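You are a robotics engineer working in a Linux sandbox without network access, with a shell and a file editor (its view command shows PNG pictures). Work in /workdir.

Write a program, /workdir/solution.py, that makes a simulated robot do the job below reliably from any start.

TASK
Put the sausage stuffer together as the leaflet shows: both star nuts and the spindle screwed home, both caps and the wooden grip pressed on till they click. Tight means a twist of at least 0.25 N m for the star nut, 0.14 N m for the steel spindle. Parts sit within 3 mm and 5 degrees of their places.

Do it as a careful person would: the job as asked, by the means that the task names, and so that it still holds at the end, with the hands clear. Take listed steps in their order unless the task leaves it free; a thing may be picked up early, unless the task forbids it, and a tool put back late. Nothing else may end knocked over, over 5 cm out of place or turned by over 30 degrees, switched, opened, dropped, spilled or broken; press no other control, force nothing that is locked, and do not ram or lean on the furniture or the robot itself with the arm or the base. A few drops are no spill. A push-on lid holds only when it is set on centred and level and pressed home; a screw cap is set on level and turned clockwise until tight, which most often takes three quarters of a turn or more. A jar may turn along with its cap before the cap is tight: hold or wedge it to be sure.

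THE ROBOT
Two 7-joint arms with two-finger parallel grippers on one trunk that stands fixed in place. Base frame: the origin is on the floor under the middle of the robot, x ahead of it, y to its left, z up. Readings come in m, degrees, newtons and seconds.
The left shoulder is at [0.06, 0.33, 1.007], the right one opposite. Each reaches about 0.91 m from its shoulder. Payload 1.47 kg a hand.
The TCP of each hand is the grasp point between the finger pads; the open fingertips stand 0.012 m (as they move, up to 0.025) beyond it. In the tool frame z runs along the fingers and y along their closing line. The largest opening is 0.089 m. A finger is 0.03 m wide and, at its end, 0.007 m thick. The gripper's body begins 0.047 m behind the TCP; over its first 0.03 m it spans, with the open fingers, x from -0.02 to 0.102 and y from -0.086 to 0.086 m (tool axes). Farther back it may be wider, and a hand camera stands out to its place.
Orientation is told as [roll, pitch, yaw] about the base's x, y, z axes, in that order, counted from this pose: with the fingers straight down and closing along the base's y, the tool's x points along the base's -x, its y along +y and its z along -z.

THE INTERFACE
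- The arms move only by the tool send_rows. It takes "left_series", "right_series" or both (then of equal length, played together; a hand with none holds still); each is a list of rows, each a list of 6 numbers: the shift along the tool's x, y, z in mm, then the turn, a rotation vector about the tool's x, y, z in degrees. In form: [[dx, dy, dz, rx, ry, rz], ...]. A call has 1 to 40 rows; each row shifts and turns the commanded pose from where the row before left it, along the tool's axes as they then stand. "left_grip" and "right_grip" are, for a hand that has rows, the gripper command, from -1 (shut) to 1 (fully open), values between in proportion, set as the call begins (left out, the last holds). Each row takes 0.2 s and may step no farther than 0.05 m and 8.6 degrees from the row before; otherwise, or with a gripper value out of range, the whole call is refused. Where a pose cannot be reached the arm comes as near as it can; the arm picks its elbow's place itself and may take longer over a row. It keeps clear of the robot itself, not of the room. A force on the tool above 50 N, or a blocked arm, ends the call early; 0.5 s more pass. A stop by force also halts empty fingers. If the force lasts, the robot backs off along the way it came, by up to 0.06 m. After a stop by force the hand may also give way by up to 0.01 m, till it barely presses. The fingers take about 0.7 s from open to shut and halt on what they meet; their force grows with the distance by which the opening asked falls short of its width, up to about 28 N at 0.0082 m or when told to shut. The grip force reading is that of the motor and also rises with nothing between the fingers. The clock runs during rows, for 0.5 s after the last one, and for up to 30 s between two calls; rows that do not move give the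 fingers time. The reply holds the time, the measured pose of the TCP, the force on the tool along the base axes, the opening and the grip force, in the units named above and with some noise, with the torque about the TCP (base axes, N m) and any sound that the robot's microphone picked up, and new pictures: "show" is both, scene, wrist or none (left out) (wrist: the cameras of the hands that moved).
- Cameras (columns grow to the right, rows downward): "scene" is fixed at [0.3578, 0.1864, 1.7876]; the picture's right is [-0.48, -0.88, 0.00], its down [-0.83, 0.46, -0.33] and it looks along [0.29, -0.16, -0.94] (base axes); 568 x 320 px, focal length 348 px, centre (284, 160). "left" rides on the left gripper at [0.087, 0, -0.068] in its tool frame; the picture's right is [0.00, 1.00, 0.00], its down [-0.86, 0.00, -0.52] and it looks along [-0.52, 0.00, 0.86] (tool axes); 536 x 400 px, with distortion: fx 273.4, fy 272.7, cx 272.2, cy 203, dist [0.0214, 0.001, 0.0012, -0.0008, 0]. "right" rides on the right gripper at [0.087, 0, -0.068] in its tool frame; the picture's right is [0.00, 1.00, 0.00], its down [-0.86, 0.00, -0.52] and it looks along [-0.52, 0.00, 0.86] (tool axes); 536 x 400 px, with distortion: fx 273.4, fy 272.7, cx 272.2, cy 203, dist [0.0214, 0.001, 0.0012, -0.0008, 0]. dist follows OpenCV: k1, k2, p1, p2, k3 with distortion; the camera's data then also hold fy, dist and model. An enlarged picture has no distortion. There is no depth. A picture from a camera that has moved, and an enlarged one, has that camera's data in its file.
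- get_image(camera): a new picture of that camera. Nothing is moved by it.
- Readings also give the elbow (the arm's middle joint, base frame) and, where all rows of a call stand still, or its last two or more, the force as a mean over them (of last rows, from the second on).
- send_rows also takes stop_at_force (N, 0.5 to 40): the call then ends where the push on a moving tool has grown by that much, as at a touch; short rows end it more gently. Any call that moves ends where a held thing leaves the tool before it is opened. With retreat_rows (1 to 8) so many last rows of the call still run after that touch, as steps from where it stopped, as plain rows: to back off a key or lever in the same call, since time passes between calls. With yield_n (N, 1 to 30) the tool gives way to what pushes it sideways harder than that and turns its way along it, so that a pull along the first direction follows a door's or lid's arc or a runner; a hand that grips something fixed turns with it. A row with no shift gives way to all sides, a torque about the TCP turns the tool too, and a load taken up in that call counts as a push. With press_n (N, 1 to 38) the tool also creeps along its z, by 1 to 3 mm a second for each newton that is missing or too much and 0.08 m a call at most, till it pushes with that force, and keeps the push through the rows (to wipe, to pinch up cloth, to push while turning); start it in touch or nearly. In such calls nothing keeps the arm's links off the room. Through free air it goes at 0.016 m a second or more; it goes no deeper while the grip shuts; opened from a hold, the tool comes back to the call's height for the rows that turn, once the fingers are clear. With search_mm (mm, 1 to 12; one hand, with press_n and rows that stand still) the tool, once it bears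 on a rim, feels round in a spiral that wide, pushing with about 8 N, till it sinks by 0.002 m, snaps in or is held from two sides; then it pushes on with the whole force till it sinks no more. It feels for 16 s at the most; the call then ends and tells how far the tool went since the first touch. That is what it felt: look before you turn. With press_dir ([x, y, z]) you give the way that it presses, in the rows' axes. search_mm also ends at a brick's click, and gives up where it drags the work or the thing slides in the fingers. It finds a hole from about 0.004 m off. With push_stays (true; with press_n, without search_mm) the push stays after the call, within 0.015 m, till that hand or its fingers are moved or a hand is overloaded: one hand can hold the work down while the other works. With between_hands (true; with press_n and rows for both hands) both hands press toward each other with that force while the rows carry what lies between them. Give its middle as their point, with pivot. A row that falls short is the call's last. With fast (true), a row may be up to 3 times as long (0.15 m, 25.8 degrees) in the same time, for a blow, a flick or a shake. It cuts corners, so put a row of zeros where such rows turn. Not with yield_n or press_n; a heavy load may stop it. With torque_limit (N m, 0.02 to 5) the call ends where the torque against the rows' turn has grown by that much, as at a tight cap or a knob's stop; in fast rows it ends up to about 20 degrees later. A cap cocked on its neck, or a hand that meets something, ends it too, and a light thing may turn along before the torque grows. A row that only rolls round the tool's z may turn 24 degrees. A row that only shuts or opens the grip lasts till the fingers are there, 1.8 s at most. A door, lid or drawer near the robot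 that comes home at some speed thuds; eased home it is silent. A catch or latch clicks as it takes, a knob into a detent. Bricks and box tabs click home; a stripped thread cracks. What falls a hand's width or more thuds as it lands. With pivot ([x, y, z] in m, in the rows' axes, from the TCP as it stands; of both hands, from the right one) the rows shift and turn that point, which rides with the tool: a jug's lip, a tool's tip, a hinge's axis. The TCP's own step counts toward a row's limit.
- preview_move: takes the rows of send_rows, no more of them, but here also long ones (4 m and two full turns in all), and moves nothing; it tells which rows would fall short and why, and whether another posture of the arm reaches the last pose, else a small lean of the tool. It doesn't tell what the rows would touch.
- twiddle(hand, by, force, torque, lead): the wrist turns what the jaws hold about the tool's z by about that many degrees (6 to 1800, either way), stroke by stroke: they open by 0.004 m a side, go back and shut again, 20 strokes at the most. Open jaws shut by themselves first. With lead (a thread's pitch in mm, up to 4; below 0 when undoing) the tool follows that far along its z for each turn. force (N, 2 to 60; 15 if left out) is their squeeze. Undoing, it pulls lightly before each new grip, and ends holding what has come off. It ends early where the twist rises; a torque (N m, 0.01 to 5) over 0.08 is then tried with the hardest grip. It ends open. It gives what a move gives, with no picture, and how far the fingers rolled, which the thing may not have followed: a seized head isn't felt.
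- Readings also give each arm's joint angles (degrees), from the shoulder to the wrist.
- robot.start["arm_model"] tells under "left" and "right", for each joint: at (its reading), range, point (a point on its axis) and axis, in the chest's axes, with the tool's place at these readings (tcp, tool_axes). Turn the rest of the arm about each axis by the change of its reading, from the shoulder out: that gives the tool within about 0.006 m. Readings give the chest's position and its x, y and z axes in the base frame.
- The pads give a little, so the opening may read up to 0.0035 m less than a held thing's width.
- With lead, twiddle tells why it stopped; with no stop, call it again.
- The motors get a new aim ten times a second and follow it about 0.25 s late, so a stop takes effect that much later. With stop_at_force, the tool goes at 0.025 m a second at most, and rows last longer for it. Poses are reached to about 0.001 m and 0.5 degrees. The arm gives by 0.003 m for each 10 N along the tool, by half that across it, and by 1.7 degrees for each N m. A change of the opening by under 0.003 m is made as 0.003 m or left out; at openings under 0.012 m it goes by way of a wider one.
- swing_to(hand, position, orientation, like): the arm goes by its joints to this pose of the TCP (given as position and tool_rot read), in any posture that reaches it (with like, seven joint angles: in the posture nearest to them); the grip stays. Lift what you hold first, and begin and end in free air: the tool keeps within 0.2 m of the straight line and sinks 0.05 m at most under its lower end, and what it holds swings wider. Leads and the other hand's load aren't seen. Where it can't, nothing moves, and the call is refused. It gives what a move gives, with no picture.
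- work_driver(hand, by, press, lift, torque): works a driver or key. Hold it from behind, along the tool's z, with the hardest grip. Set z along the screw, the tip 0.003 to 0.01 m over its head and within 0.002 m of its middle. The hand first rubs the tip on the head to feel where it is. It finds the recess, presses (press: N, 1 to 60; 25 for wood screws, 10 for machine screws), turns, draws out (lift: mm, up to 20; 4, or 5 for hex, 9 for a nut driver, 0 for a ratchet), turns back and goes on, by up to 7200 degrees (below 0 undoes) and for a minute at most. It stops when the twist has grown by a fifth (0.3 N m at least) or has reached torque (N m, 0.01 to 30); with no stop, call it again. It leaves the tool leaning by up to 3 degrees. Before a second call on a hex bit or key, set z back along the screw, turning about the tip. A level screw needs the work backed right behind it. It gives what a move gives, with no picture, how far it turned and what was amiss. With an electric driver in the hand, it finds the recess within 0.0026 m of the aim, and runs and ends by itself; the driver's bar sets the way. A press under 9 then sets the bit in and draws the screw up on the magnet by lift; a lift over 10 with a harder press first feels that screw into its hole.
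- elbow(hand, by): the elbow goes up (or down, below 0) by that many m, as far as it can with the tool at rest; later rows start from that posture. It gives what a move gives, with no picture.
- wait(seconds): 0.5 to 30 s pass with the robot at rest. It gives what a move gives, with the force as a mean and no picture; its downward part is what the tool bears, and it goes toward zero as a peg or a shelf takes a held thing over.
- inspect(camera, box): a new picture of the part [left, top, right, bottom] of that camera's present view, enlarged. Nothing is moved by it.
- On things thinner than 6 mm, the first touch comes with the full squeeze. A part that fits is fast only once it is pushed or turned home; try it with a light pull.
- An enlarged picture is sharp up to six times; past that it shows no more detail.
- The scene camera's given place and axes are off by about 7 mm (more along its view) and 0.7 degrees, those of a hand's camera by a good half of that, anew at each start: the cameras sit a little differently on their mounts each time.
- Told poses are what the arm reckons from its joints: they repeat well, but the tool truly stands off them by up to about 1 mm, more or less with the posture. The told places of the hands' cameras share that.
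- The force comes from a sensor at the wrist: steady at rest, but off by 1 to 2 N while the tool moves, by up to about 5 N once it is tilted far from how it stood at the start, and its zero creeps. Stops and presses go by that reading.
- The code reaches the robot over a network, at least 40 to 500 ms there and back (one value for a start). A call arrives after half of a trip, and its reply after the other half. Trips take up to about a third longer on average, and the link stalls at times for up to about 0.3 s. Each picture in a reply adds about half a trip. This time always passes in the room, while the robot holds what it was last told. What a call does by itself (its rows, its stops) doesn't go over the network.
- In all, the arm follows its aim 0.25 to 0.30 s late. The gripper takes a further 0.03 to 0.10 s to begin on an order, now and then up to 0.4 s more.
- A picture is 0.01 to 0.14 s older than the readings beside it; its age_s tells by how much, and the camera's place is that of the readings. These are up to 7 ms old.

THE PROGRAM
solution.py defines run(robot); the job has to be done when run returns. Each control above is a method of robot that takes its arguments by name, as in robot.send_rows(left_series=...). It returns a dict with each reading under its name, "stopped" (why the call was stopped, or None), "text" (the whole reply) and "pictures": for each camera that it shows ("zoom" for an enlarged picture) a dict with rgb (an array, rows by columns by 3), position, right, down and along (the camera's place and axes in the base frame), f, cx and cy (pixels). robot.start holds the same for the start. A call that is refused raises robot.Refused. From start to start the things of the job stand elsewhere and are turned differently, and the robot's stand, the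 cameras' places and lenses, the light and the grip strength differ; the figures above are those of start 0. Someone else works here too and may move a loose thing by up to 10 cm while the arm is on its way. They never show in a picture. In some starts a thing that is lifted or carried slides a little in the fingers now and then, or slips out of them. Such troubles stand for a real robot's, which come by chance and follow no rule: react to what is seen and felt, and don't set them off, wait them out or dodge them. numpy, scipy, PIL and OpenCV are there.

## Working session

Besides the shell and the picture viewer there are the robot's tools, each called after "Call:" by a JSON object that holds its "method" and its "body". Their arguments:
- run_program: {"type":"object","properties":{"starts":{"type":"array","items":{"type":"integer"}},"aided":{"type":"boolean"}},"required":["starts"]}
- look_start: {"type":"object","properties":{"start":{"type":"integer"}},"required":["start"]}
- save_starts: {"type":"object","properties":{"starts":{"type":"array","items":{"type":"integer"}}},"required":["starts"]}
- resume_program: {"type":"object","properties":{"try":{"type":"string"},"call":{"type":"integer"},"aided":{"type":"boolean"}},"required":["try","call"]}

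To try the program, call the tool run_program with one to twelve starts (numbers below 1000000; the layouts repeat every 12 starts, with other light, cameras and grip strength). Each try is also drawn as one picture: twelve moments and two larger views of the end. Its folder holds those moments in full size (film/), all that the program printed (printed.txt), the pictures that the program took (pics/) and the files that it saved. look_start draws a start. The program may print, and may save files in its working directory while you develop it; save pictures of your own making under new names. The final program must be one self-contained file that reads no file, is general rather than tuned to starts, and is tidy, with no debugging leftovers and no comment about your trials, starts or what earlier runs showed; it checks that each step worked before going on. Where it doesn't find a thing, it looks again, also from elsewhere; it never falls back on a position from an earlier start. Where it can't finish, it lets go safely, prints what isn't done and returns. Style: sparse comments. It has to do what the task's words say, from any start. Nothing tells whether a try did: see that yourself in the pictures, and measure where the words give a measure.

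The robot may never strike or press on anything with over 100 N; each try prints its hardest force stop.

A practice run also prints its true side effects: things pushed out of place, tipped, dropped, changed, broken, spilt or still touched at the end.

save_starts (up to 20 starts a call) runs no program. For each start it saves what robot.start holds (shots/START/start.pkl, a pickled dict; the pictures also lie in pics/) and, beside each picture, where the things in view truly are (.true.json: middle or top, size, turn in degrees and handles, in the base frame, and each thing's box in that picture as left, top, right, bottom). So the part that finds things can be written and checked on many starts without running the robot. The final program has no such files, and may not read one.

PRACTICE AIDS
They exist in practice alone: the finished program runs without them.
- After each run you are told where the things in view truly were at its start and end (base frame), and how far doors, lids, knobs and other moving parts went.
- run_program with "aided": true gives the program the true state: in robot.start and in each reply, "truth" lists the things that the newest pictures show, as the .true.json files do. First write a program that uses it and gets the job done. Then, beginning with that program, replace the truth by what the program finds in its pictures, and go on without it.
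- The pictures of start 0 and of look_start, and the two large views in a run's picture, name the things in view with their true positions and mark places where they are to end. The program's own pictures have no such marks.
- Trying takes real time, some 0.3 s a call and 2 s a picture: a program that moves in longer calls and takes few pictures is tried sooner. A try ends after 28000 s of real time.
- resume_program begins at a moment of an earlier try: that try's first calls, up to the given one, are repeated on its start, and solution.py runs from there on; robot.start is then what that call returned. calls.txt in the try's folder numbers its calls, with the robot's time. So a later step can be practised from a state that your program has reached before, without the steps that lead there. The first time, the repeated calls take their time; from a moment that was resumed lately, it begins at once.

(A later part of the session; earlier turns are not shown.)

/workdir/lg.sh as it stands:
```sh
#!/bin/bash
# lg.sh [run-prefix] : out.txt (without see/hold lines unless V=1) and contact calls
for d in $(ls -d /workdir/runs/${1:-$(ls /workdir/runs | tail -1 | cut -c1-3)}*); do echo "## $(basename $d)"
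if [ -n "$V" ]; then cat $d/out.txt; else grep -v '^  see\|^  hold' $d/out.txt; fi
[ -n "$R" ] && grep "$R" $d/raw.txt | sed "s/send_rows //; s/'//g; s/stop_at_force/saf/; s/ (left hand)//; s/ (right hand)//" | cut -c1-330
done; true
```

Call:
{"method": "run_program", "body": {"starts": [148,149,151,152,153,154], "aided": true}}

```text
start 148: the program ran to its end; ended at 1773 s after 891 calls; force stops 0; side effects: none; picture: runs/028_start148/film.png
truly, at the start (base frame, m): stuffer base middle [0.659, 0.084, 0.805], turned 164.0 degrees; filled canister middle [0.697, 0.405, 0.778], turned -90.0 degrees; white nozzle middle [0.72, 0.51, 0.745], turned -90.0 degrees; white piston middle [0.555, 0.307, 0.746], turned 51.0 degrees; green crossbar middle [0.655, -0.145, 0.744], turned -90.0 degrees; spacer tube middle [0.73, -0.105, 0.793], turned -90.0 degrees; spacer tube middle [0.73, -0.175, 0.793], turned -90.0 degrees; black handwheel middle [0.565, 0.498, 0.741], turned 92.0 degrees; star nut middle [0.553, -0.069, 0.738], turned 55.0 degrees; star nut middle [0.58, -0.133, 0.738], turned -90.0 degrees; yellow vent cap middle [0.655, -0.28, 0.741], turned 102.0 degrees; steel spindle middle [0.555, -0.32, 0.738], turned 67.0 degrees; red wheel cap middle [0.58, -0.198, 0.737], turned -90.0 degrees; wooden grip middle [0.552, -0.242, 0.748], turned -39.0 degrees; press parts board middle [0.66, -0.185, 0.739], turned -90.0 degrees; canister board middle [0.66, 0.405, 0.728], turned -90.0 degrees
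truly, at the end (base frame, m): stuffer base middle [0.659, 0.083, 0.805], turned 164.0 degrees; filled canister middle [0.656, 0.072, 0.786], turned 163.0 degrees; white nozzle middle [0.687, 0.173, 0.763], turned -107.0 degrees; white piston middle [0.66, 0.084, 0.824], turned 162.0 degrees; green crossbar middle [0.66, 0.083, 0.882], turned -16.0 degrees; spacer tube middle [0.736, 0.061, 0.801], turned -113.0 degrees; black handwheel middle [0.66, 0.083, 0.925], turned 105.0 degrees; star nut middle [0.582, 0.106, 0.89], turned 92.0 degrees; star nut middle [0.736, 0.061, 0.89], turned -113.0 degrees; red wheel cap middle [0.66, 0.083, 0.933], turned -116.0 degrees; wooden grip middle [0.649, 0.121, 0.944], turned -39.0 degrees
Looking again: the nozzle slipped out of the fingers
left []

start 149: the program ran to its end; ended at 1631 s after 822 calls; force stops 0; side effects: none; picture: runs/028_start149/film.png
truly, at the start (base frame, m): stuffer base middle [0.611, -0.394, 0.805], turned -27.0 degrees; filled canister middle [0.815, -0.171, 0.778], turned -135.0 degrees; white nozzle middle [0.903, -0.12, 0.742], turned 67.0 degrees; white piston middle [0.629, -0.172, 0.746], turned -36.0 degrees; green crossbar middle [0.396, -0.53, 0.744], turned -135.0 degrees; spacer tube middle [0.478, -0.555, 0.793], turned -135.0 degrees; spacer tube middle [0.428, -0.604, 0.793], turned -135.0 degrees; black handwheel middle [0.817, -0.031, 0.741], turned -135.0 degrees; star nut middle [0.398, -0.409, 0.738], turned -110.0 degrees; star nut middle [0.312, -0.444, 0.73], turned 170.0 degrees; yellow vent cap middle [0.304, -0.627, 0.741], turned -127.0 degrees; steel spindle middle [0.304, -0.533, 0.741], turned 144.0 degrees; red wheel cap middle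 [0.487, -0.498, 0.737], turned 67.0 degrees; wooden grip middle [0.237, -0.549, 0.748], turned 0.0 degrees; press parts board middle [0.371, -0.562, 0.739], turned -135.0 degrees; canister board middle [0.788, -0.145, 0.728], turned -135.0 degrees
truly, at the end (base frame, m): stuffer base middle [0.612, -0.394, 0.805], turned -27.0 degrees; filled canister middle [0.616, -0.384, 0.786], turned -27.0 degrees; white nozzle middle [0.569, -0.478, 0.763], turned -27.0 degrees; white piston middle [0.611, -0.395, 0.824], turned -16.0 degrees; green crossbar middle [0.612, -0.394, 0.882], turned 153.0 degrees; spacer tube middle [0.541, -0.357, 0.801], turned -124.0 degrees; spacer tube middle [0.683, -0.431, 0.801], turned -94.0 degrees; black handwheel middle [0.612, -0.394, 0.925], turned -101.0 degrees; star nut middle [0.54, -0.357, 0.89], turned -54.0 degrees; star nut middle [0.683, -0.431, 0.89], turned -73.0 degrees; steel spindle middle [0.612, -0.394, 0.878], turned 81.0 degrees; red wheel cap middle [0.612, -0.394, 0.933], turned 54.0 degrees; wooden grip middle [0.605, -0.433, 0.944], turned -58.0 degrees; press parts board middle [0.371, -0.562, 0.739], turned -135.0 degrees
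left []

start 151: the program ran to its end; ended at 2072 s after 994 calls; force stops 0; side effects: none; picture: runs/028_start151/film.png
truly, at the start (base frame, m): stuffer base middle [0.738, 0.11, 0.805], turned -105.0 degrees; filled canister middle [0.692, 0.411, 0.778], turned -88.0 degrees; white nozzle middle [0.766, 0.508, 0.738], turned 68.0 degrees; white piston middle [0.563, 0.294, 0.746], turned -167.0 degrees; green crossbar middle [0.652, -0.132, 0.744], turned 86.0 degrees; spacer tube middle [0.73, -0.105, 0.793], turned -90.0 degrees; spacer tube middle [0.73, -0.175, 0.793], turned -90.0 degrees; black handwheel middle [0.592, 0.509, 0.741], turned -88.0 degrees; star nut middle [0.729, -0.051, 0.738], turned 84.0 degrees; star nut middle [0.546, -0.102, 0.738], turned -55.0 degrees; yellow vent cap middle [0.693, -0.262, 0.741], turned -19.0 degrees; steel spindle middle [0.632, -0.293, 0.741], turned -94.0 degrees; red wheel cap middle [0.527, -0.042, 0.731], turned -89.0 degrees; wooden grip middle [0.561, -0.29, 0.748], turned -106.0 degrees; press parts board middle [0.66, -0.185, 0.739], turned -90.0 degrees; canister board middle [0.655, 0.41, 0.728], turned -88.0 degrees
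truly, at the end (base frame, m): stuffer base middle [0.738, 0.11, 0.805], turned -105.0 degrees; filled canister middle [0.749, 0.108, 0.786], turned -104.0 degrees; white nozzle middle [0.648, 0.134, 0.763], turned -104.0 degrees; white piston middle [0.738, 0.111, 0.824], turned -117.0 degrees; green crossbar middle [0.737, 0.11, 0.882], turned 74.0 degrees; spacer tube middle [0.758, 0.187, 0.801], turned -37.0 degrees; spacer tube middle [0.717, 0.032, 0.801], turned -97.0 degrees; black handwheel middle [0.738, 0.11, 0.925], turned 149.0 degrees; star nut middle [0.717, 0.033, 0.89], turned 33.0 degrees; star nut middle [0.759, 0.187, 0.89], turned -95.0 degrees; yellow vent cap middle [0.726, 0.087, 0.833], turned 143.0 degrees; steel spindle middle [0.737, 0.11, 0.878], turned 57.0 degrees; red wheel cap middle [0.737, 0.11, 0.933], turned -149.0 degrees; wooden grip middle [0.704, 0.13, 0.944], turned -119.0 degrees
Looking again: the crossbar is not where it was
left []

start 152: the program ran to its end; ended at 1664 s after 818 calls; force stops 0; side effects: none; picture: runs/028_start152/film.png
truly, at the start (base frame, m): stuffer base middle [0.688, 0.111, 0.805], turned -90.0 degrees; filled canister middle [0.697, 0.405, 0.778], turned -90.0 degrees; white nozzle middle [0.8, 0.451, 0.733], turned -173.0 degrees; white piston middle [0.553, 0.37, 0.746], turned 164.0 degrees; green crossbar middle [0.655, -0.145, 0.744], turned -90.0 degrees; spacer tube middle [0.73, -0.105, 0.793], turned -90.0 degrees; spacer tube middle [0.73, -0.175, 0.793], turned -90.0 degrees; black handwheel middle [0.6, 0.505, 0.741], turned -90.0 degrees; star nut middle [0.532, -0.074, 0.73], turned -72.0 degrees; star nut middle [0.591, -0.186, 0.738],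 turned -146.0 degrees; yellow vent cap middle [0.738, -0.299, 0.741], turned 66.0 degrees; steel spindle middle [0.664, -0.298, 0.741], turned 48.0 degrees; red wheel cap middle [0.548, -0.242, 0.737], turned 10.0 degrees; wooden grip middle [0.808, -0.238, 0.74], turned -10.0 degrees; canister board middle [0.66, 0.405, 0.728], turned -90.0 degrees; press parts board middle [0.66, -0.185, 0.739], turned -90.0 degrees
truly, at the end (base frame, m): stuffer base middle [0.688, 0.11, 0.805], turned -90.0 degrees; filled canister middle [0.699, 0.112, 0.786], turned -89.0 degrees; white nozzle middle [0.594, 0.11, 0.763], turned -89.0 degrees; white piston middle [0.687, 0.111, 0.824], turned -88.0 degrees; green crossbar middle [0.688, 0.111, 0.882], turned -90.0 degrees; spacer tube middle [0.689, 0.031, 0.801], turned -37.0 degrees; spacer tube middle [0.688, 0.191, 0.801], turned -165.0 degrees; black handwheel middle [0.6, 0.505, 0.741], turned -90.0 degrees; star nut middle [0.688, 0.19, 0.89], turned -101.0 degrees; star nut middle [0.688, 0.03, 0.89], turned -118.0 degrees; steel spindle middle [0.664, -0.298, 0.741], turned 48.0 degrees; red wheel cap middle [0.548, -0.242, 0.737], turned 10.0 degrees; wooden grip middle [0.808, -0.238, 0.74], turned -10.0 degrees; press parts board middle [0.66, -0.185, 0.739], turned -90.0 degrees
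Looking again: the nozzle slid in the fingers
Looking again: the tube slipped out of the fingers
Looking again: no hand reaches the spindle
Looking again: no hand reaches the spindle
Looking again: no hand reaches the spindle

start 153: the program ran to its end; ended at 733 s after 388 calls; force stops 0; side effects: stuffer can on the floor; picture: runs/028_start153/film.png
truly, at the start (base frame, m): stuffer base middle [0.715, 0.11, 0.805], turned -90.0 degrees; filled canister middle [0.696, 0.408, 0.778], turned -88.0 degrees; white nozzle middle [0.715, 0.514, 0.745], turned -88.0 degrees; white piston middle [0.571, 0.259, 0.746], turned 68.0 degrees; green crossbar middle [0.817, -0.018, 0.736], turned -88.0 degrees; spacer tube middle [0.731, -0.107, 0.793], turned -89.0 degrees; spacer tube middle [0.732, -0.177, 0.793], turned -89.0 degrees; black handwheel middle [0.595, 0.505, 0.741], turned -88.0 degrees; star nut middle [0.553, -0.025, 0.73], turned 67.0 degrees; star nut middle [0.563, -0.124, 0.738], turned 5.0 degrees; yellow vent cap middle [0.631, -0.3, 0.741], turned -61.0 degrees; steel spindle middle [0.717, -0.253, 0.741], turned 120.0 degrees; red wheel cap middle [0.671, -0.147, 0.737], turned 81.0 degrees; wooden grip middle [0.815, -0.308, 0.74], turned -3.0 degrees; press parts board middle [0.662, -0.188, 0.739], turned -89.0 degrees
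truly, at the end (base frame, m): stuffer base middle [0.715, 0.11, 0.805], turned -90.0 degrees; filled canister middle [0.222, 0.687, 0.05], turned -77.0 degrees; white nozzle middle [0.715, 0.514, 0.745], turned -88.0 degrees; white piston middle [0.571, 0.258, 0.746], turned 68.0 degrees; green crossbar middle [0.817, -0.018, 0.736], turned -88.0 degrees; spacer tube middle [0.731, -0.107, 0.793], turned -89.0 degrees; spacer tube middle [0.732, -0.177, 0.793], turned -89.0 degrees; black handwheel middle [0.595, 0.505, 0.741], turned -88.0 degrees; star nut middle [0.553, -0.025, 0.73], turned 67.0 degrees; star nut middle [0.563, -0.124, 0.738], turned 5.0 degrees; yellow vent cap middle [0.631, -0.3, 0.741], turned -61.0 degrees; steel spindle middle [0.717, -0.253, 0.741], turned 120.0 degrees; red wheel cap middle [0.671, -0.147, 0.737], turned 81.0 degrees; wooden grip middle [0.815, -0.308, 0.74], turned -3.0 degrees
truly, parts that move: smoker lid turns from 0 (shut) to 102 (open) degrees: -0 at the start, -0 to -0 on the way, -0 at the end
Looking again: the left arm found no way
Looking again: the canister slipped out of the fingers
Looking again: the canister was not found
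Looking again: the canister was not found
Looking again: the canister was not found
Looking again: the canister was not found
left ['canister', 'nozzle', 'vent cap', 'piston', 'tube', 'tube', 'crossbar', 'star nut', 'star nut', 'spindle', 'handwheel', 'red cap', 'wooden grip']

start 154: the program ran to its end; ended at 1205 s after 573 calls; force stops 0; side effects: none; picture: runs/028_start154/film.png
truly, at the start (base frame, m): stuffer base middle [0.687, 0.103, 0.805], turned -88.0 degrees; filled canister middle [0.687, 0.402, 0.778], turned -91.0 degrees; white nozzle middle [0.713, 0.506, 0.745], turned -91.0 degrees; white piston middle [0.617, 0.282, 0.746], turned 159.0 degrees; green crossbar middle [0.655, -0.145, 0.744], turned -90.0 degrees; spacer tube middle [0.73, -0.105, 0.793], turned -90.0 degrees; spacer tube middle [0.73, -0.175, 0.793], turned -90.0 degrees; black handwheel middle [0.593, 0.504, 0.741], turned -91.0 degrees; star nut middle [0.585, -0.12, 0.738], turned 168.0 degrees; star nut middle [0.709, -0.048, 0.738], turned -176.0 degrees; yellow vent cap middle [0.692, -0.242, 0.741], turned 149.0 degrees; steel spindle middle [0.555, -0.294, 0.738], turned 117.0 degrees; red wheel cap middle [0.547, -0.049, 0.737], turned -32.0 degrees; wooden grip middle [0.761, -0.26, 0.748], turned 133.0 degrees; press parts board middle [0.66, -0.185, 0.739], turned -90.0 degrees; canister board middle [0.65, 0.403, 0.728], turned -91.0 degrees
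truly, at the end (base frame, m): stuffer base middle [0.687, 0.103, 0.805], turned -88.0 degrees; filled canister middle [0.699, 0.104, 0.786], turned -88.0 degrees; white nozzle middle [0.594, 0.101, 0.763], turned -88.0 degrees; white piston middle [0.687, 0.103, 0.824], turned -89.0 degrees; green crossbar middle [0.655, -0.145, 0.744], turned -90.0 degrees; spacer tube middle [0.689, 0.023, 0.801], turned -42.0 degrees; spacer tube middle [0.745, -0.253, 0.736], turned -176.0 degrees; black handwheel middle [0.593, 0.504, 0.741], turned -91.0 degrees; star nut middle [0.585, -0.12, 0.738], turned 168.0 degrees; star nut middle [0.709, -0.048, 0.738], turned -176.0 degrees; yellow vent cap middle [0.688, 0.076, 0.833], turned 42.0 degrees; steel spindle middle [0.555, -0.294, 0.738], turned 117.0 degrees; red wheel cap middle [0.547, -0.049, 0.737], turned -32.0 degrees; wooden grip middle [0.764, -0.26, 0.748], turned 133.0 degrees; press parts board middle [0.66, -0.185, 0.739], turned -90.0 degrees; leaflet middle [1.007, 0.025, 0.853], turned -107.0 degrees
truly, parts that move: smoker lid turns from 0 (shut) to 102 (open) degrees: -0 at the start, -0 to -0 on the way, -0 at the end
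Looking again: the tube did not go in
Looking again: no hand reaches the tube
Looking again: no hand reaches the tube
Looking again: no hand reaches the tube
Looking again: no hand reaches the tube
```

```bash
cd /workdir; V=1 ./lg.sh 028_start153 | cut -c1-250 | head -40; cat rw.sh
```

```text
## 028_start153
mount right [ 2.9 -3.8 -1. ] [ 7.6 -5.  -7. ] 0.92
mount left [-0.7  1.7  1. ] [  0.8  -3.5 -11.2] 0.81
survey r1 missing [] off []
== ck 44 fit canister [198s]
  see canister r2 0.42 0.41 [0.  0.5 0. ] err [-0.5 -0.6  0. ] tilt 0.0/0 yaw -88.1/-88
 pick canister left cost 0.1 tilt 0 call 50
  see canister r3 0.41 0.40 [0.3 0.2 0. ] err [-0.8 -0.3  0. ] tilt 0.0/0 yaw -87.7/-88
  hold r4 0.50 w84.6 [ 0.4  0.  -0.6] [-0.3 -0.2  0. ] err [-1.4 -0.8  0.2] tilt 0.4/0 yaw -87.5/-88
 SHORT 68 (0.014587692206234503, 0.528103081549334) [-14.9  53.1  -7.5  55.5   6.4  71.   33.4] clock: 144.6
left_position: [0.7172, 0.1068, 0.8616]
left_tool_rot: [-0.5, 0.6, 125.2]
left_force: [4.0, -3.6, 8.8]
left_torque: [-0.12, 0.28, 0.08]
left_gripper_width: 0.0842
left_grasp_force: 26.4
l
 swing left 69 1 True
 SHORT 71 (0.01245051854753489, 0.8975094179140138) [-22.   53.2   6.2  55.6  -6.   71.4  38.3] clock: 159.0
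left_position: [0.7131, 0.1039, 0.8586]
left_tool_rot: [0.5, 0.5, 125.3]
left_force: [-0.4, -4.7, 7.1]
left_torque: [-0.23, 0.49, 0.24]
left_gripper_width: 0.0846
left_grasp_force: 25.7
l
TROUBLE the left arm found no way travel:1348 < approach:1419 < offer:1583 < fit:1719
== ck 71 trouble [261s]
 let_go 73 2 
mount right [ 2.9 -3.8 -1. ] [ 7.6 -5.  -7. ] 0.89
mount left [-0.7  1.7  1. ] [  0.8  -3.5 -11.2] 0.89
survey r5 missing ['canister'] off []
mount right [ 2.9 -3.8 -1. ] [ 7.6 -5.  -7. ] 0.90
mount left [-0.7  1.7  1. ] [  0.8  -3.5 -11.2] 0.83
survey r6 missing ['canister'] off []
== ck 151 fit canister [383s]
TROUBLE the canister was not found fit:1709
== ck 151 trouble [383s]
 let_go 151 1 
mount right [ 2.9 -3.8 -1. ] [ 7.6 -5.  -7. ] 0.90
#!/bin/bash
# rw.sh run from to
awk -v a=$2 -v b=$3 '$1>=a && $1<=b' /workdir/runs/$1*/raw.txt | sed "s/send_rows //; s/'//g; s/stop_at_force/saf/; s/ (left hand)//; s/ (right hand)//; s/series/n/; s/  */ /g" | cut -c1-${4:-190}
```

View /workdir/runs/028_start153/film.png

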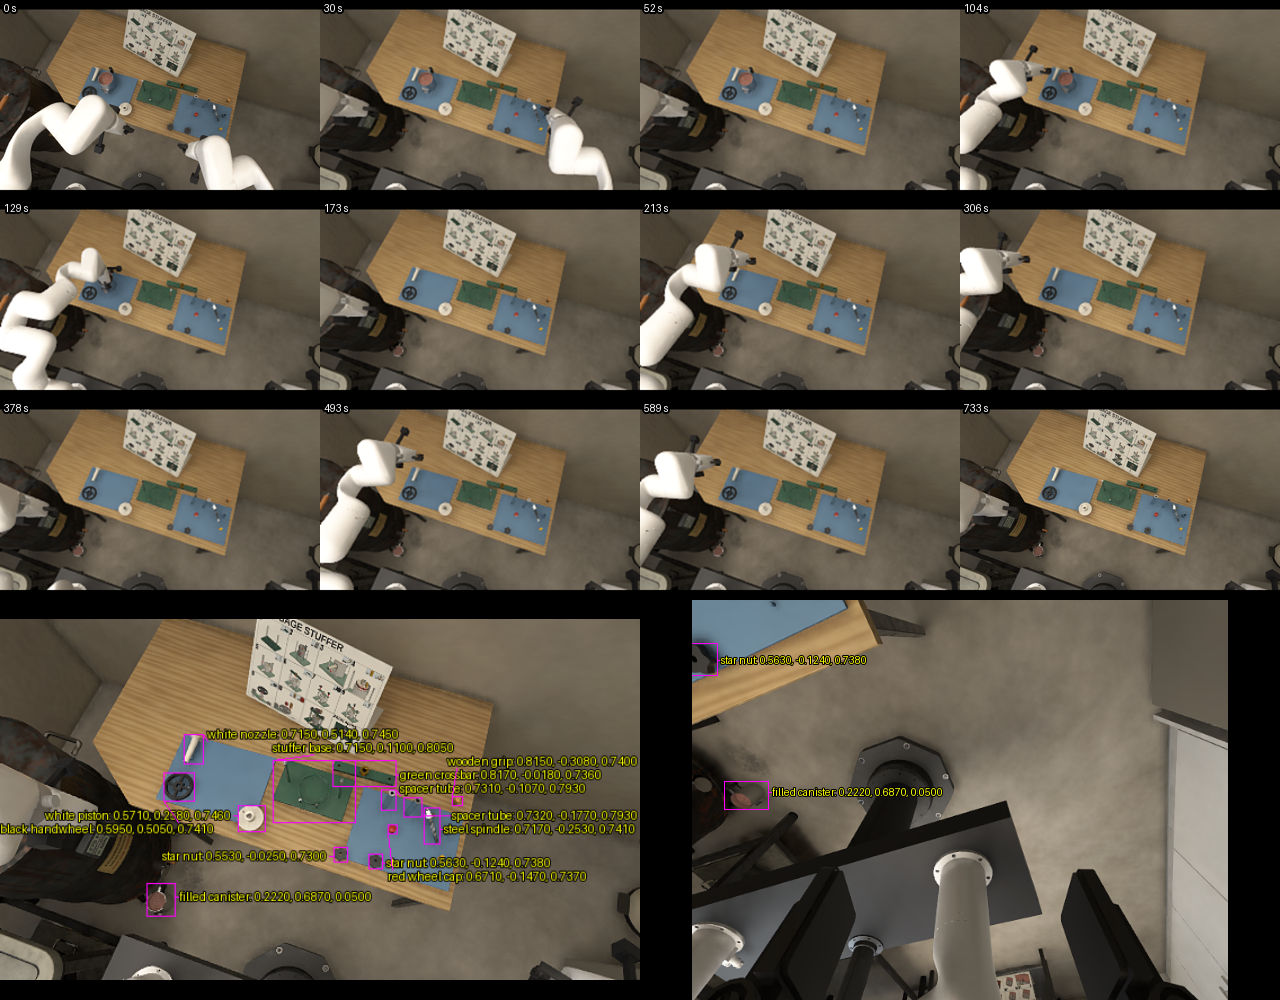

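```bash
cd /workdir && ./rw.sh 028_start153 50 80 250; sed -n 66,80p runs/028_start153/calls.txt | cut -c1-200
```

```text
51 {n: 1, grip: 1.0} t114 [658.4 407. 908. ] F [ 0.2 0.6 -0.6] Mz -0.04 w 88.9 g 0.0 
52 {n: 14} t118 [649.1 379.5 884.6] F [ 0.3 0.1 -0.2] Mz 0.0 w 88.9 g 0.0 
53 wait {seconds: 0.5} t119 [649. 379.8 884.2] F [ 0. 0.2 -0.4] Mz 0.0 w 88.9 g 0.1 
55 {n: 6} t121 [684.2 407.9 852. ] F [ 0.3 -0.2 -0.3] Mz 0.0 w 88.9 g 0.0 
56 wait {seconds: 0.5} t122 [684. 407.6 852.3] F [ 0.1 -0.2 -0.4] Mz -0.01 w 88.9 g 0.1 
58 {n: 1} t124 [684. 407.5 844.1] F [-0.3 0.2 0.1] Mz 0.0 w 88.9 g 0.1 
59 {n: 13, saf: 8} t127 [684.6 407.4 807.6] F [-0.1 0.3 0. ] Mz 0.0 w 88.9 g 0.0 
60 {n: 1, grip: -1.0} t129 [684.4 407.1 807.5] F [ 0.1 0.6 -0.2] Mz 0.03 w 84.6 g 27.4 
61 wait {seconds: 0.5} t130 [684.5 407.1 807.5] F [-0.8 0.1 -0.4] Mz 0.02 w 84.6 g 27.6 
62 {n: 6, saf: 14} t132 [683.8 407. 832.4] F [ 0. 0.3 -6.5] Mz -0.01 w 84.6 g 28.0 
63 wait {seconds: 0.5} t133 [683.8 407. 832.1] F [ 0.1 0.2 -6.6] Mz -0.01 w 84.6 g 28.0 
65 {n: 25} t139 [708.3 145.8 982.5] F [-2.9 0.7 -5.4] Mz 0.11 w 84.6 g 25.7 
66 wait {seconds: 0.5} t140 [708.4 145.9 982.6] F [-2.8 0.4 -4.7] Mz 0.12 w 84.6 g 26.3 
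68 {n: 15} t145 [717.2 106.8 861.6] F [ 4. -3.6 8.8] Mz 0.08 w 84.2 g 26.4 
69 {n: 17} t150 [ 582.8 154.7 1184.6] F [ 0. 0.1 -6.8] Mz -0.01 w 84.2 g 24.8 
70 swing_to {hand: left, position: [0.58, 0.15, 1.18], orientation: [-0.28, 0.15, 125.02], like: [25.28, 25.16, -11.81, 47.09, 5.12, 107.85, -38.82]} t151 [ 581. 155. 1183.7] F [ 0.1 0.2 -6.7] Mz 0.0 w 84.2 g 25.2 
71 {n: 38} t159 [713.1 103.9 858.6] F [-0.4 -4.7 7.1] Mz 0.24 w 84.6 g 25.7 
72 {n: 2} t160 [713. 110. 864.] F [-0.4 0.5 -6.6] Mz 0.0 w 84.6 g 25.2 
73 {n: 30} t163 [705.7 183.7 981.3] F [-0.2 0.2 -0.5] Mz 0.0 w 0.0 g 20.9 row 10: the held thing left the tool {heard: thud}
74 {n: 1, grip: 1.0} t165 [705.5 183.8 982.4] F [-0.4 0.2 -0.2] Mz 0.0 w 88.9 g 0.1 {heard: thud, thud}
75 {n: 1} t166 [705.6 183.8 982.7] F [-0.1 0.4 -0.5] Mz 0.0 w 88.9 g 0.1 
76 {n: 31} t173 [ 379.6 446.4 1107.2] F [-0.3 0.3 -0.3] Mz 0.0 w 88.9 g 0.0 
77 {n: 22} t178 [ 647.5 -297.4 1049.9] F [ 0.3 -0.1 0.7] Mz 0.01 w 88.9 g 0.1 
78 {n: 1, grip: 1.0} t179 [ 647.4 -297.7 1049.6] F [ 0.2 -0.3 0.7] Mz 0.02 w 88.9 g 0.0 
66 140.5 s wait
67 140.6 s inspect
68 144.6 s send_rows
69 149.5 s send_rows
70 150.7 s swing_to
71 159.0 s send_rows
72 160.2 s send_rows
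73 163.0 s send_rows
74 165.2 s send_rows
75 166.2 s send_rows
76 173.1 s send_rows
77 178.4 s send_rows
78 179.3 s send_rows
79 179.5 s inspect
80 179.9 s inspect
```

```bash
cd /workdir && for s in 148 149 151 152 154; do ./lg.sh 028_start$s | grep -v "^left_\|^right_\|^mount\|== ck" | cut -c1-200; done
```

```text
## 028_start148
survey r1 missing [] off []
 pick canister left cost 0.0 tilt 0 call 50
 lower calls 73 1 off [-0.2  0.5  0.9]
 over canister r7 views 1 sup 0.46 dz 0.5 err [ 1.3 -0.4 -0.2] tilt 0.1/0 yaw 162.8/163
 pick nozzle left cost 0.4 tilt 0 call 84
TROUBLE the nozzle slipped out of the fingers read:770 < run:797 < move:810 < glide:813 < travel:1345 < approach:1419 < offer:1583 < fit:1719
 let_go 99 2 
survey r11 missing [] off []
 pick nozzle left cost 0.7 tilt 6 call 146
 lower calls 169 2 off [-0.8  0.1 -1.3]
 over nozzle r17 views 1 sup 0.66 dz -3.5 err [ 1.9 -0.5  0.8] tilt 90.0/90 yaw -15.6/-107
 pick piston left cost 0.0 tilt 0 call 181
 set_down 195 6 
 pick vent cap right cost 4.2 tilt 0 call 214
 set_down 228 7 
 pick vent cap left cost 2.0 tilt 0 call 241
 lower calls 265 1 off [ 0.3 -0.4  1.1]
 press 266 5 12.0
 over vent cap r32 views 1 sup 0.67 dz -0.6 err [ 0.  -0.8  0.1] tilt 0.0/0 yaw 76.0/166
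 pick piston left cost 1.5 tilt 0 call 281
 lower calls 304 1 off [0.5 0.6 0.5]
 over piston r38 views 1 sup 0.63 dz -0.0 err [-0.2 -0.8 -0.2] tilt 0.0/0 yaw 161.9/162
 pick tube right cost 1.8 tilt 15 call 316
 SHORT 331 (0.10261803960364982, 0.3289322500710388) [174.8 -59.6 -91.1  43.7 -80.  101.6  52.5] clock: 592.8
 swing right 331 3 True
 lower calls 343 3 off [ 0.5 -0.9 -0.7]
 over tube r44 views 1 sup 0.48 dz 0.4 err [-0.3  0.8 -0.3] tilt 0.1/0 yaw 70.9/-8
 pick tube right cost 2.0 tilt 30 call 356
 lower calls 379 3 off [ 0.4 -0.1  0.6]
 over tube r50 views 1 sup 0.67 dz -0.4 err [ 0.3  0.2 -0.2] tilt 0.1/0 yaw -16.6/-114
 pick crossbar right cost 1.2 tilt 10 call 392
 lower calls 415 1 off [ 0.3 -0.6  0.2]
 over crossbar r56 views 1 sup 0.71 dz -0.2 err [ 0.1 -0.1 -0.2] tilt 0.1/0 yaw 163.5/-17
 pick star nut left cost 0.0 tilt 0 call 426
 lower calls 451 1 off [-0.7  0.7  7.6]
 holds_fast 453 2 True
 tighten 505 3 True
 screw 457 53 
 over star nut r63 views 2 sup 0.64 dz -0.4 err [ 0.7 -1.1 -0.3] tilt 0.1/0 yaw 151.3/92
 pick star nut left cost 0.9 tilt 10 call 522
 lower calls 547 1 off [-0.5  0.8  7.1]
 holds_fast 549 2 True
 tighten 643 7 True
 screw 553 99 
 over star nut r70 views 2 sup 0.58 dz 0.0 err [ 0.6 -0.7 -0.1] tilt 0.1/0 yaw 66.0/-113
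 pick spindle right cost 4.8 tilt 31 call 664
 lower calls 687 1 off [ 0.8 -0.1  8.2]
 tighten 726 11 False
 tighten 758 2 True
 screw 690 72 
 over spindle r77 views 2 sup 0.38 dz 0.2 err [-0.2  0.3 -0. ] tilt 0.1/0 yaw -163.7/-163
 pick handwheel left cost 0.0 tilt 0 call 773
 lower calls 796 1 off [0.5 0.2 0.5]
 over handwheel r83 views 1 sup 0.65 dz 0.6 err [ 0.2 -0.7 -1.3] tilt 0.1/0 yaw 106.6/107
 pick red cap left cost 1.5 tilt 10 call 808
 lower calls 833 1 off [0.2 0.5 1.6]
 press 834 6 11.1
 over red cap r89 views 1 sup 0.78 dz 0.6 err [ 0.3 -0.6 -0.8] tilt 0.1/0 yaw -13.2/-116
 pick wooden grip left cost 0.7 tilt 15 call 851
 lower calls 876 1 off [0.5 0.1 2.3]
 press 877 8 14.6
 over wooden grip r95 views 1 sup 0.54 dz 1.5 err [ 0.9 -0.7 -1.2] tilt 0.1/0 yaw 3.9/-39
 let_go 889 1 
LEFT []
end call 891 [1912s, cpu 161s, 423 MB]
## 028_start149
survey r1 missing [] off []
 pick canister right cost 1.9 tilt 15 call 48
 swing right 63 6 True
 lower calls 78 2 off [-0.8 -0.5  1.2]
 over canister r7 views 1 sup 0.45 dz 1.0 err [ 0.3 -1.  -0.2] tilt 0.0/0 yaw -27.4/-27
 pick nozzle right cost 6.3 tilt 39 call 90
 set_down 105 6 
 pick nozzle right cost 0.8 tilt 6 call 117
 lower calls 140 1 off [ 0.2  0.6 -0.4]
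 over nozzle r17 views 1 sup 0.69 dz -0.6 err [ 0.6 -0.6  0.8] tilt 90.0/2 yaw -27.6/-27
 pick piston right cost 0.0 tilt 0 call 151
 set_down 165 6 
 pick vent cap right cost 1.7 tilt 0 call 183
 lower calls 207 1 off [-0.5  0.2  0.6]
 press 208 5 11.2
 over vent cap r28 views 1 sup 0.60 dz -0.6 err [0.4 1.  0.2] tilt 0.0/0 yaw 29.3/-45
 pick piston right cost 0.6 tilt 0 call 223
 lower calls 246 1 off [ 0.6 -0.3  0.4]
 over piston r34 views 1 sup 0.31 dz -0.5 err [ 0.1  1.  -0.2] tilt 0.1/0 yaw -28.0/-16
 pick tube right cost 1.5 tilt 0 call 257
 lower calls 280 3 off [-0.6 -0.1 -0.4]
 over tube r40 views 1 sup 0.73 dz 0.9 err [ 1.5  1.2 -0.3] tilt 0.2/0 yaw -19.0/-124
 pick tube right cost 1.5 tilt 0 call 293
 lower calls 316 3 off [-0.  -0.8 -0.6]
 over tube r46 views 1 sup 0.56 dz -0.0 err [ 1.5  1.  -0.1] tilt 0.2/0 yaw -13.6/-94
 pick crossbar right cost 0.6 tilt 0 call 329
 lower calls 352 2 off [-0.3  0.1 -0.3]
 over crossbar r52 views 1 sup 0.68 dz 0.1 err [ 1.3  0.2 -0.2] tilt 0.2/0 yaw -27.3/153
 pick star nut right cost 0.7 tilt 10 call 364
 lower calls 387 1 off [ 0.3 -1.1  7.1]
 holds_fast 389 2 True
 tighten 427 11 False
 tighten 459 4 True
 screw 393 72 
 over star nut r59 views 2 sup 0.48 dz -0.2 err [ 0.3  1.2 -0.2] tilt 0.2/0 yaw 125.2/-54
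 pick star nut right cost 3.2 tilt 27 call 476
 lower calls 499 1 off [-0.6  0.6  8.6]
 holds_fast 501 2 False
 lower calls 504 6 off [ 2.3 -2.4  6.6]
 holds_fast 511 2 True
 tighten 549 11 False
 tighten 582 4 True
 screw 515 73 
 swing right 591 1 True
 over star nut r67 views 2 sup 0.31 dz -0.3 err [-0.1  1.1 -0.1] tilt 0.2/0 yaw 166.6/-73
 pick spindle right cost 5.1 tilt 37 call 601
 lower calls 624 1 off [-0.4 -0.7 11.1]
 tighten 649 11 False
 tighten 693 3 True
 screw 627 71 
 over spindle r74 views 2 sup 0.48 dz 2.1 err [1.  0.7 0. ] tilt 0.2/0 yaw 80.3/81
 pick handwheel right cost 1.0 tilt 20 call 709
 lower calls 732 1 off [ 0.5 -0.4  1.3]
 over handwheel r80 views 1 sup 0.55 dz 1.2 err [ 0.9  0.1 -1.2] tilt 0.2/0 yaw -102.1/-103
 pick red cap right cost 0.6 tilt 0 call 743
 lower calls 766 1 off [-0.3 -0.1  1.9]
 press 767 5 11.2
 over red cap r86 views 1 sup 0.70 dz 1.5 err [ 0.8 -0.1 -0.7] tilt 0.2/0 yaw -58.3/54
 pick wooden grip right cost 1.5 tilt 30 call 784
 lower calls 807 2 off [ 0.2 -1.4  2.9]
 press 809 7 14.2
 over wooden grip r92 views 1 sup 0.53 dz 2.0 err [ 0.2  0.4 -1.3] tilt 0.2/0 yaw -100.7/-58
 let_go 820 1 
LEFT []
end call 822 [1837s, cpu 158s, 401 MB]
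## 028_start151
survey r1 missing [] off []
 pick canister left cost 0.3 tilt 5 call 50
 lower calls 73 1 off [0.2 1.  1. ]
 over canister r7 views 1 sup 0.42 dz 0.0 err [-0.6 -0.1 -0.1] tilt 0.0/0 yaw -104.0/-104
 pick nozzle left cost 4.8 tilt 5 call 84
 lower calls 107 8 off [-0.9  0.8 -1.2]
 over nozzle r14 views 1 sup 0.62 dz -1.6 err [-0.1  0.2  0.8] tilt 90.0/2 yaw 9.2/-104
 pick piston left cost 0.0 tilt 0 call 126
 set_down 140 6 
 pick vent cap right cost 1.5 tilt 0 call 159
 lower calls 182 1 off [0.2 0.9 0.9]
 press 183 5 11.1
 over vent cap r25 views 1 sup 0.65 dz -1.0 err [-0.4 -0.2 -0.1] tilt 0.0/0 yaw 101.6/80
 pick piston left cost 1.8 tilt 10 call 198
 lower calls 223 1 off [ 0.3 -0.4  0.5]
 over piston r31 views 1 sup 0.41 dz -0.0 err [ 0.3 -0.6 -0.1] tilt 0.1/0 yaw -110.8/-117
 pick tube right cost 2.0 tilt 30 call 235
 lower calls 258 3 off [-0.1 -1.3 -0.3]
 over tube r37 views 1 sup 0.39 dz 1.8 err [ 0.7  0.8 -0.2] tilt 0.1/0 yaw 7.0/-97
 pick tube left cost 2.0 tilt 30 call 271
 lower calls 296 3 off [-0.7 -0.3 -0.2]
 over tube r43 views 1 sup 0.69 dz -0.2 err [ 0.8  0.1 -0.1] tilt 0.1/0 yaw 42.8/-36
 pick crossbar left cost 1.3 tilt 10 call 310
TROUBLE the crossbar is not where it was measure:1453 < approach:1421 < hover:1496 < straddle:1500 < pick:1513 < fit:1718
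 let_go 316 1 
survey r45 missing [] off []
 pick crossbar left cost 1.1 tilt 10 call 363
 lower calls 388 10 off [-0.2 -1.1  1.6]
 over crossbar r52 views 1 sup 0.72 dz -0.1 err [-0.5 -0.3 -0.1] tilt 0.1/0 yaw 74.5/74
 pick star nut left cost 0.6 tilt 10 call 409
 lower calls 434 1 off [-0.6  0.5  6.9]
 holds_fast 436 2 True
 tighten 554 3 True
 screw 440 119 
 over star nut r59 views 2 sup 0.60 dz 0.3 err [ 0.1  0.4 -0.1] tilt 0.1/0 yaw 84.7/-95
 pick star nut right cost 1.4 tilt 20 call 570
 lower calls 596 1 off [-0.1 -0.6  7.5]
 holds_fast 598 2 True
 tighten 694 4 True
 screw 602 98 
 over star nut r66 views 2 sup 0.47 dz 0.1 err [-0.   0.4 -0.2] tilt 0.1/0 yaw 92.8/33
 pick spindle right cost 5.9 tilt 23 call 713
 swing right 728 6 True
 lower calls 743 1 off [ 0.4  0.6 10.6]
 tighten 850 2 True
 screw 746 108 
 over spindle r73 views 2 sup 0.51 dz -0.1 err [ 0.6 -0.1  0. ] tilt 0.1/0 yaw 56.6/57
 pick handwheel left cost 0.3 tilt 10 call 865
 lower calls 888 8 off [-0.2  0.4  0.3]
 over handwheel r80 views 1 sup 0.63 dz 0.6 err [-0.3 -0.2 -1.2] tilt 0.1/0 yaw 150.2/150
 pick red cap right cost 5.2 tilt 4 call 906
 swing right 924 3 True
 lower calls 936 2 off [0.4 0.  2.2]
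 press 938 5 9.399999999999999
 over red cap r86 views 1 sup 0.78 dz 1.5 err [ 1.   0.3 -0.7] tilt 0.1/0 yaw 56.0/-149
 pick wooden grip left cost 1.4 tilt 30 call 953
 lower calls 978 1 off [-0.1  0.5  1.5]
 press 979 9 15.0
 over wooden grip r92 views 1 sup 0.53 dz 1.4 err [-0.  -0.3 -1.2] tilt 0.1/0 yaw -13.6/-119
 let_go 992 1 
LEFT []
end call 994 [2225s, cpu 151s, 438 MB]
## 028_start152
survey r1 missing [] off []
 pick canister left cost 0.0 tilt 0 call 50
 lower calls 73 1 off [0.1 0.6 0.8]
 over canister r7 views 1 sup 0.42 dz -0.5 err [-1.4 -0.4 -0.3] tilt 0.1/0 yaw -88.4/-89
 pick nozzle left cost 4.3 tilt 16 call 84
TROUBLE the nozzle slid in the fingers pick:1520 < fit:1718
 set_down 99 6 
 let_go 98 7 
survey r12 missing [] off []
 pick nozzle left cost 4.3 tilt 16 call 149
 lower calls 173 1 off [ 0.5  0.3 -0.8]
 over nozzle r18 views 1 sup 0.69 dz -1.1 err [-1.3  0.4  0.7] tilt 90.0/2 yaw 118.5/-89
 pick piston left cost 0.0 tilt 0 call 185
 set_down 199 6 
 pick vent cap right cost 1.8 tilt 0 call 218
 lower calls 241 1 off [-0.4  0.4  1.5]
 press 242 5 9.6
 over vent cap r29 views 1 sup 0.63 dz -0.5 err [ 1.  -0.1 -0.3] tilt 0.0/0 yaw 140.4/-162
 pick piston left cost 0.7 tilt 0 call 257
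 swing left 263 1 True
 lower calls 283 1 off [-0.1  0.4  0.3]
 over piston r35 views 1 sup 0.59 dz -0.3 err [ 0.   0.3 -0.3] tilt 0.1/0 yaw -89.1/-88
 pick tube right cost 2.0 tilt 15 call 295
 swing right 300 1 True
 lower calls 320 2 off [-0.7 -0.2 36.5]
TROUBLE the tube slipped out of the fingers read:770 < run:797 < move:810 < lower:1598 < insert:1636 < fit:1720
 let_go 322 2 
survey r41 missing [] off []
 over tube r43 views 1 sup 0.82 dz -0.3 err [ 0.  -0.1 -0.4] tilt 0.1/0 yaw 60.3/-37
 pick tube right cost 3.1 tilt 45 call 376
 lower calls 399 3 off [-0.7  0.4  0.6]
 over tube r49 views 1 sup 0.87 dz -0.0 err [ 0.2 -0.1 -0.2] tilt 0.1/0 yaw -74.7/-165
 pick crossbar left cost 1.7 tilt 20 call 412
 lower calls 437 6 off [ 1.4  0.4 -0.4]
 over crossbar r56 views 1 sup 0.57 dz -0.6 err [-1.   0.2 -0.3] tilt 0.1/0 yaw 90.3/-90
 pick star nut left cost 1.5 tilt 12 call 454
 lower calls 479 1 off [0.3 0.1 6.6]
 holds_fast 481 2 True
 tighten 533 3 True
 screw 485 53 
 over star nut r63 views 2 sup 0.58 dz -0.9 err [-0.6 -0.7 -0.2] tilt 0.1/0 yaw 79.1/-101
 pick star nut left cost 0.6 tilt 10 call 550
 lower calls 575 1 off [ 0.3 -0.3  7.4]
 holds_fast 577 2 True
 tighten 663 4 True
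 screw 581 88 
 over star nut r70 views 2 sup 0.65 dz -0.9 err [ 0.   0.8 -0.3] tilt 0.1/0 yaw 122.0/-118
TROUBLE no hand reaches the spindle hover:1492 < straddle:1500 < pick:1513 < fit:1718
 let_go 681 1 
survey r72 missing [] off []
TROUBLE no hand reaches the spindle hover:1492 < straddle:1500 < pick:1513 < fit:1718
 let_go 726 1 
survey r74 missing [] off []
TROUBLE no hand reaches the spindle hover:1492 < straddle:1500 < pick:1513 < fit:1718
 let_go 771 1 
 swing right 773 1 True
survey r76 missing [] off []
TROUBLE no hand reaches the spindle hover:1492 < straddle:1500 < pick:1513 < fit:1718
SystemError('troubles') assemble:1735 < run:1882
end call 818 [1754s, cpu 261s, 428 MB]
## 028_start154
survey r1 missing [] off []
 pick canister left cost 0.0 tilt 0 call 50
 lower calls 73 1 off [ 0.4 -0.6  0.8]
 over canister r7 views 1 sup 0.44 dz 0.7 err [-1.  -0.4 -0.3] tilt 0.0/0 yaw -88.8/-88
 pick nozzle left cost 1.0 tilt 0 call 84
 lower calls 107 20 off [-0.5  1.2 -1.1]
 over nozzle r15 views 1 sup 0.49 dz -3.4 err [-0.2 -1.4  0.8] tilt 90.0/2 yaw -121.8/-88
 pick piston left cost 0.0 tilt 0 call 137
 set_down 151 6 
 pick vent cap right cost 2.2 tilt 15 call 170
 lower calls 193 1 off [ 0.5 -0.3  0.8]
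 press 194 4 9.5
 over vent cap r26 views 1 sup 0.69 dz -0.4 err [-0.1 -0.2 -0. ] tilt 0.0/0 yaw 106.9/-109
 pick piston left cost 0.7 tilt 0 call 208
 lower calls 233 1 off [-0.4 -0.4  0.3]
 over piston r32 views 1 sup 0.56 dz -0.4 err [ 0.3 -0.5 -0.3] tilt 0.0/0 yaw -88.4/-89
 pick tube right cost 1.9 tilt 15 call 245
 swing right 260 7 True
 lower calls 276 3 off [ 0.5  0.7 -0.2]
 over tube r38 views 1 sup 0.72 dz -0.3 err [ 0.7 -0.3 -0.2] tilt 0.0/0 yaw 47.4/-42
 pick tube right cost 3.1 tilt 45 call 289
 lower calls 312 30 off [ -0.6   3.  153.5]
TROUBLE the tube did not go in lower:1601 < insert:1636 < fit:1720
 set_down 343 6 
 let_go 342 7 
survey r47 missing [] off []
TROUBLE no hand reaches the tube hover:1492 < straddle:1500 < pick:1513 < fit:1718
 let_go 393 1 
survey r49 missing [] off []
TROUBLE no hand reaches the tube hover:1492 < straddle:1500 < pick:1513 < fit:1718
 let_go 438 1 
survey r51 missing [] off []
TROUBLE no hand reaches the tube hover:1492 < straddle:1500 < pick:1513 < fit:1718
 let_go 483 1 
survey r53 missing [] off []
TROUBLE no hand reaches the tube hover:1492 < straddle:1500 < pick:1513 < fit:1718
 let_go 528 1 
survey r55 missing [] off []
TROUBLE no hand reaches the tube hover:1492 < straddle:1500 < pick:1513 < fit:1718
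SystemError('troubles') assemble:1735 < run:1882
end call 573 [1061s, cpu 179s, 434 MB]
```

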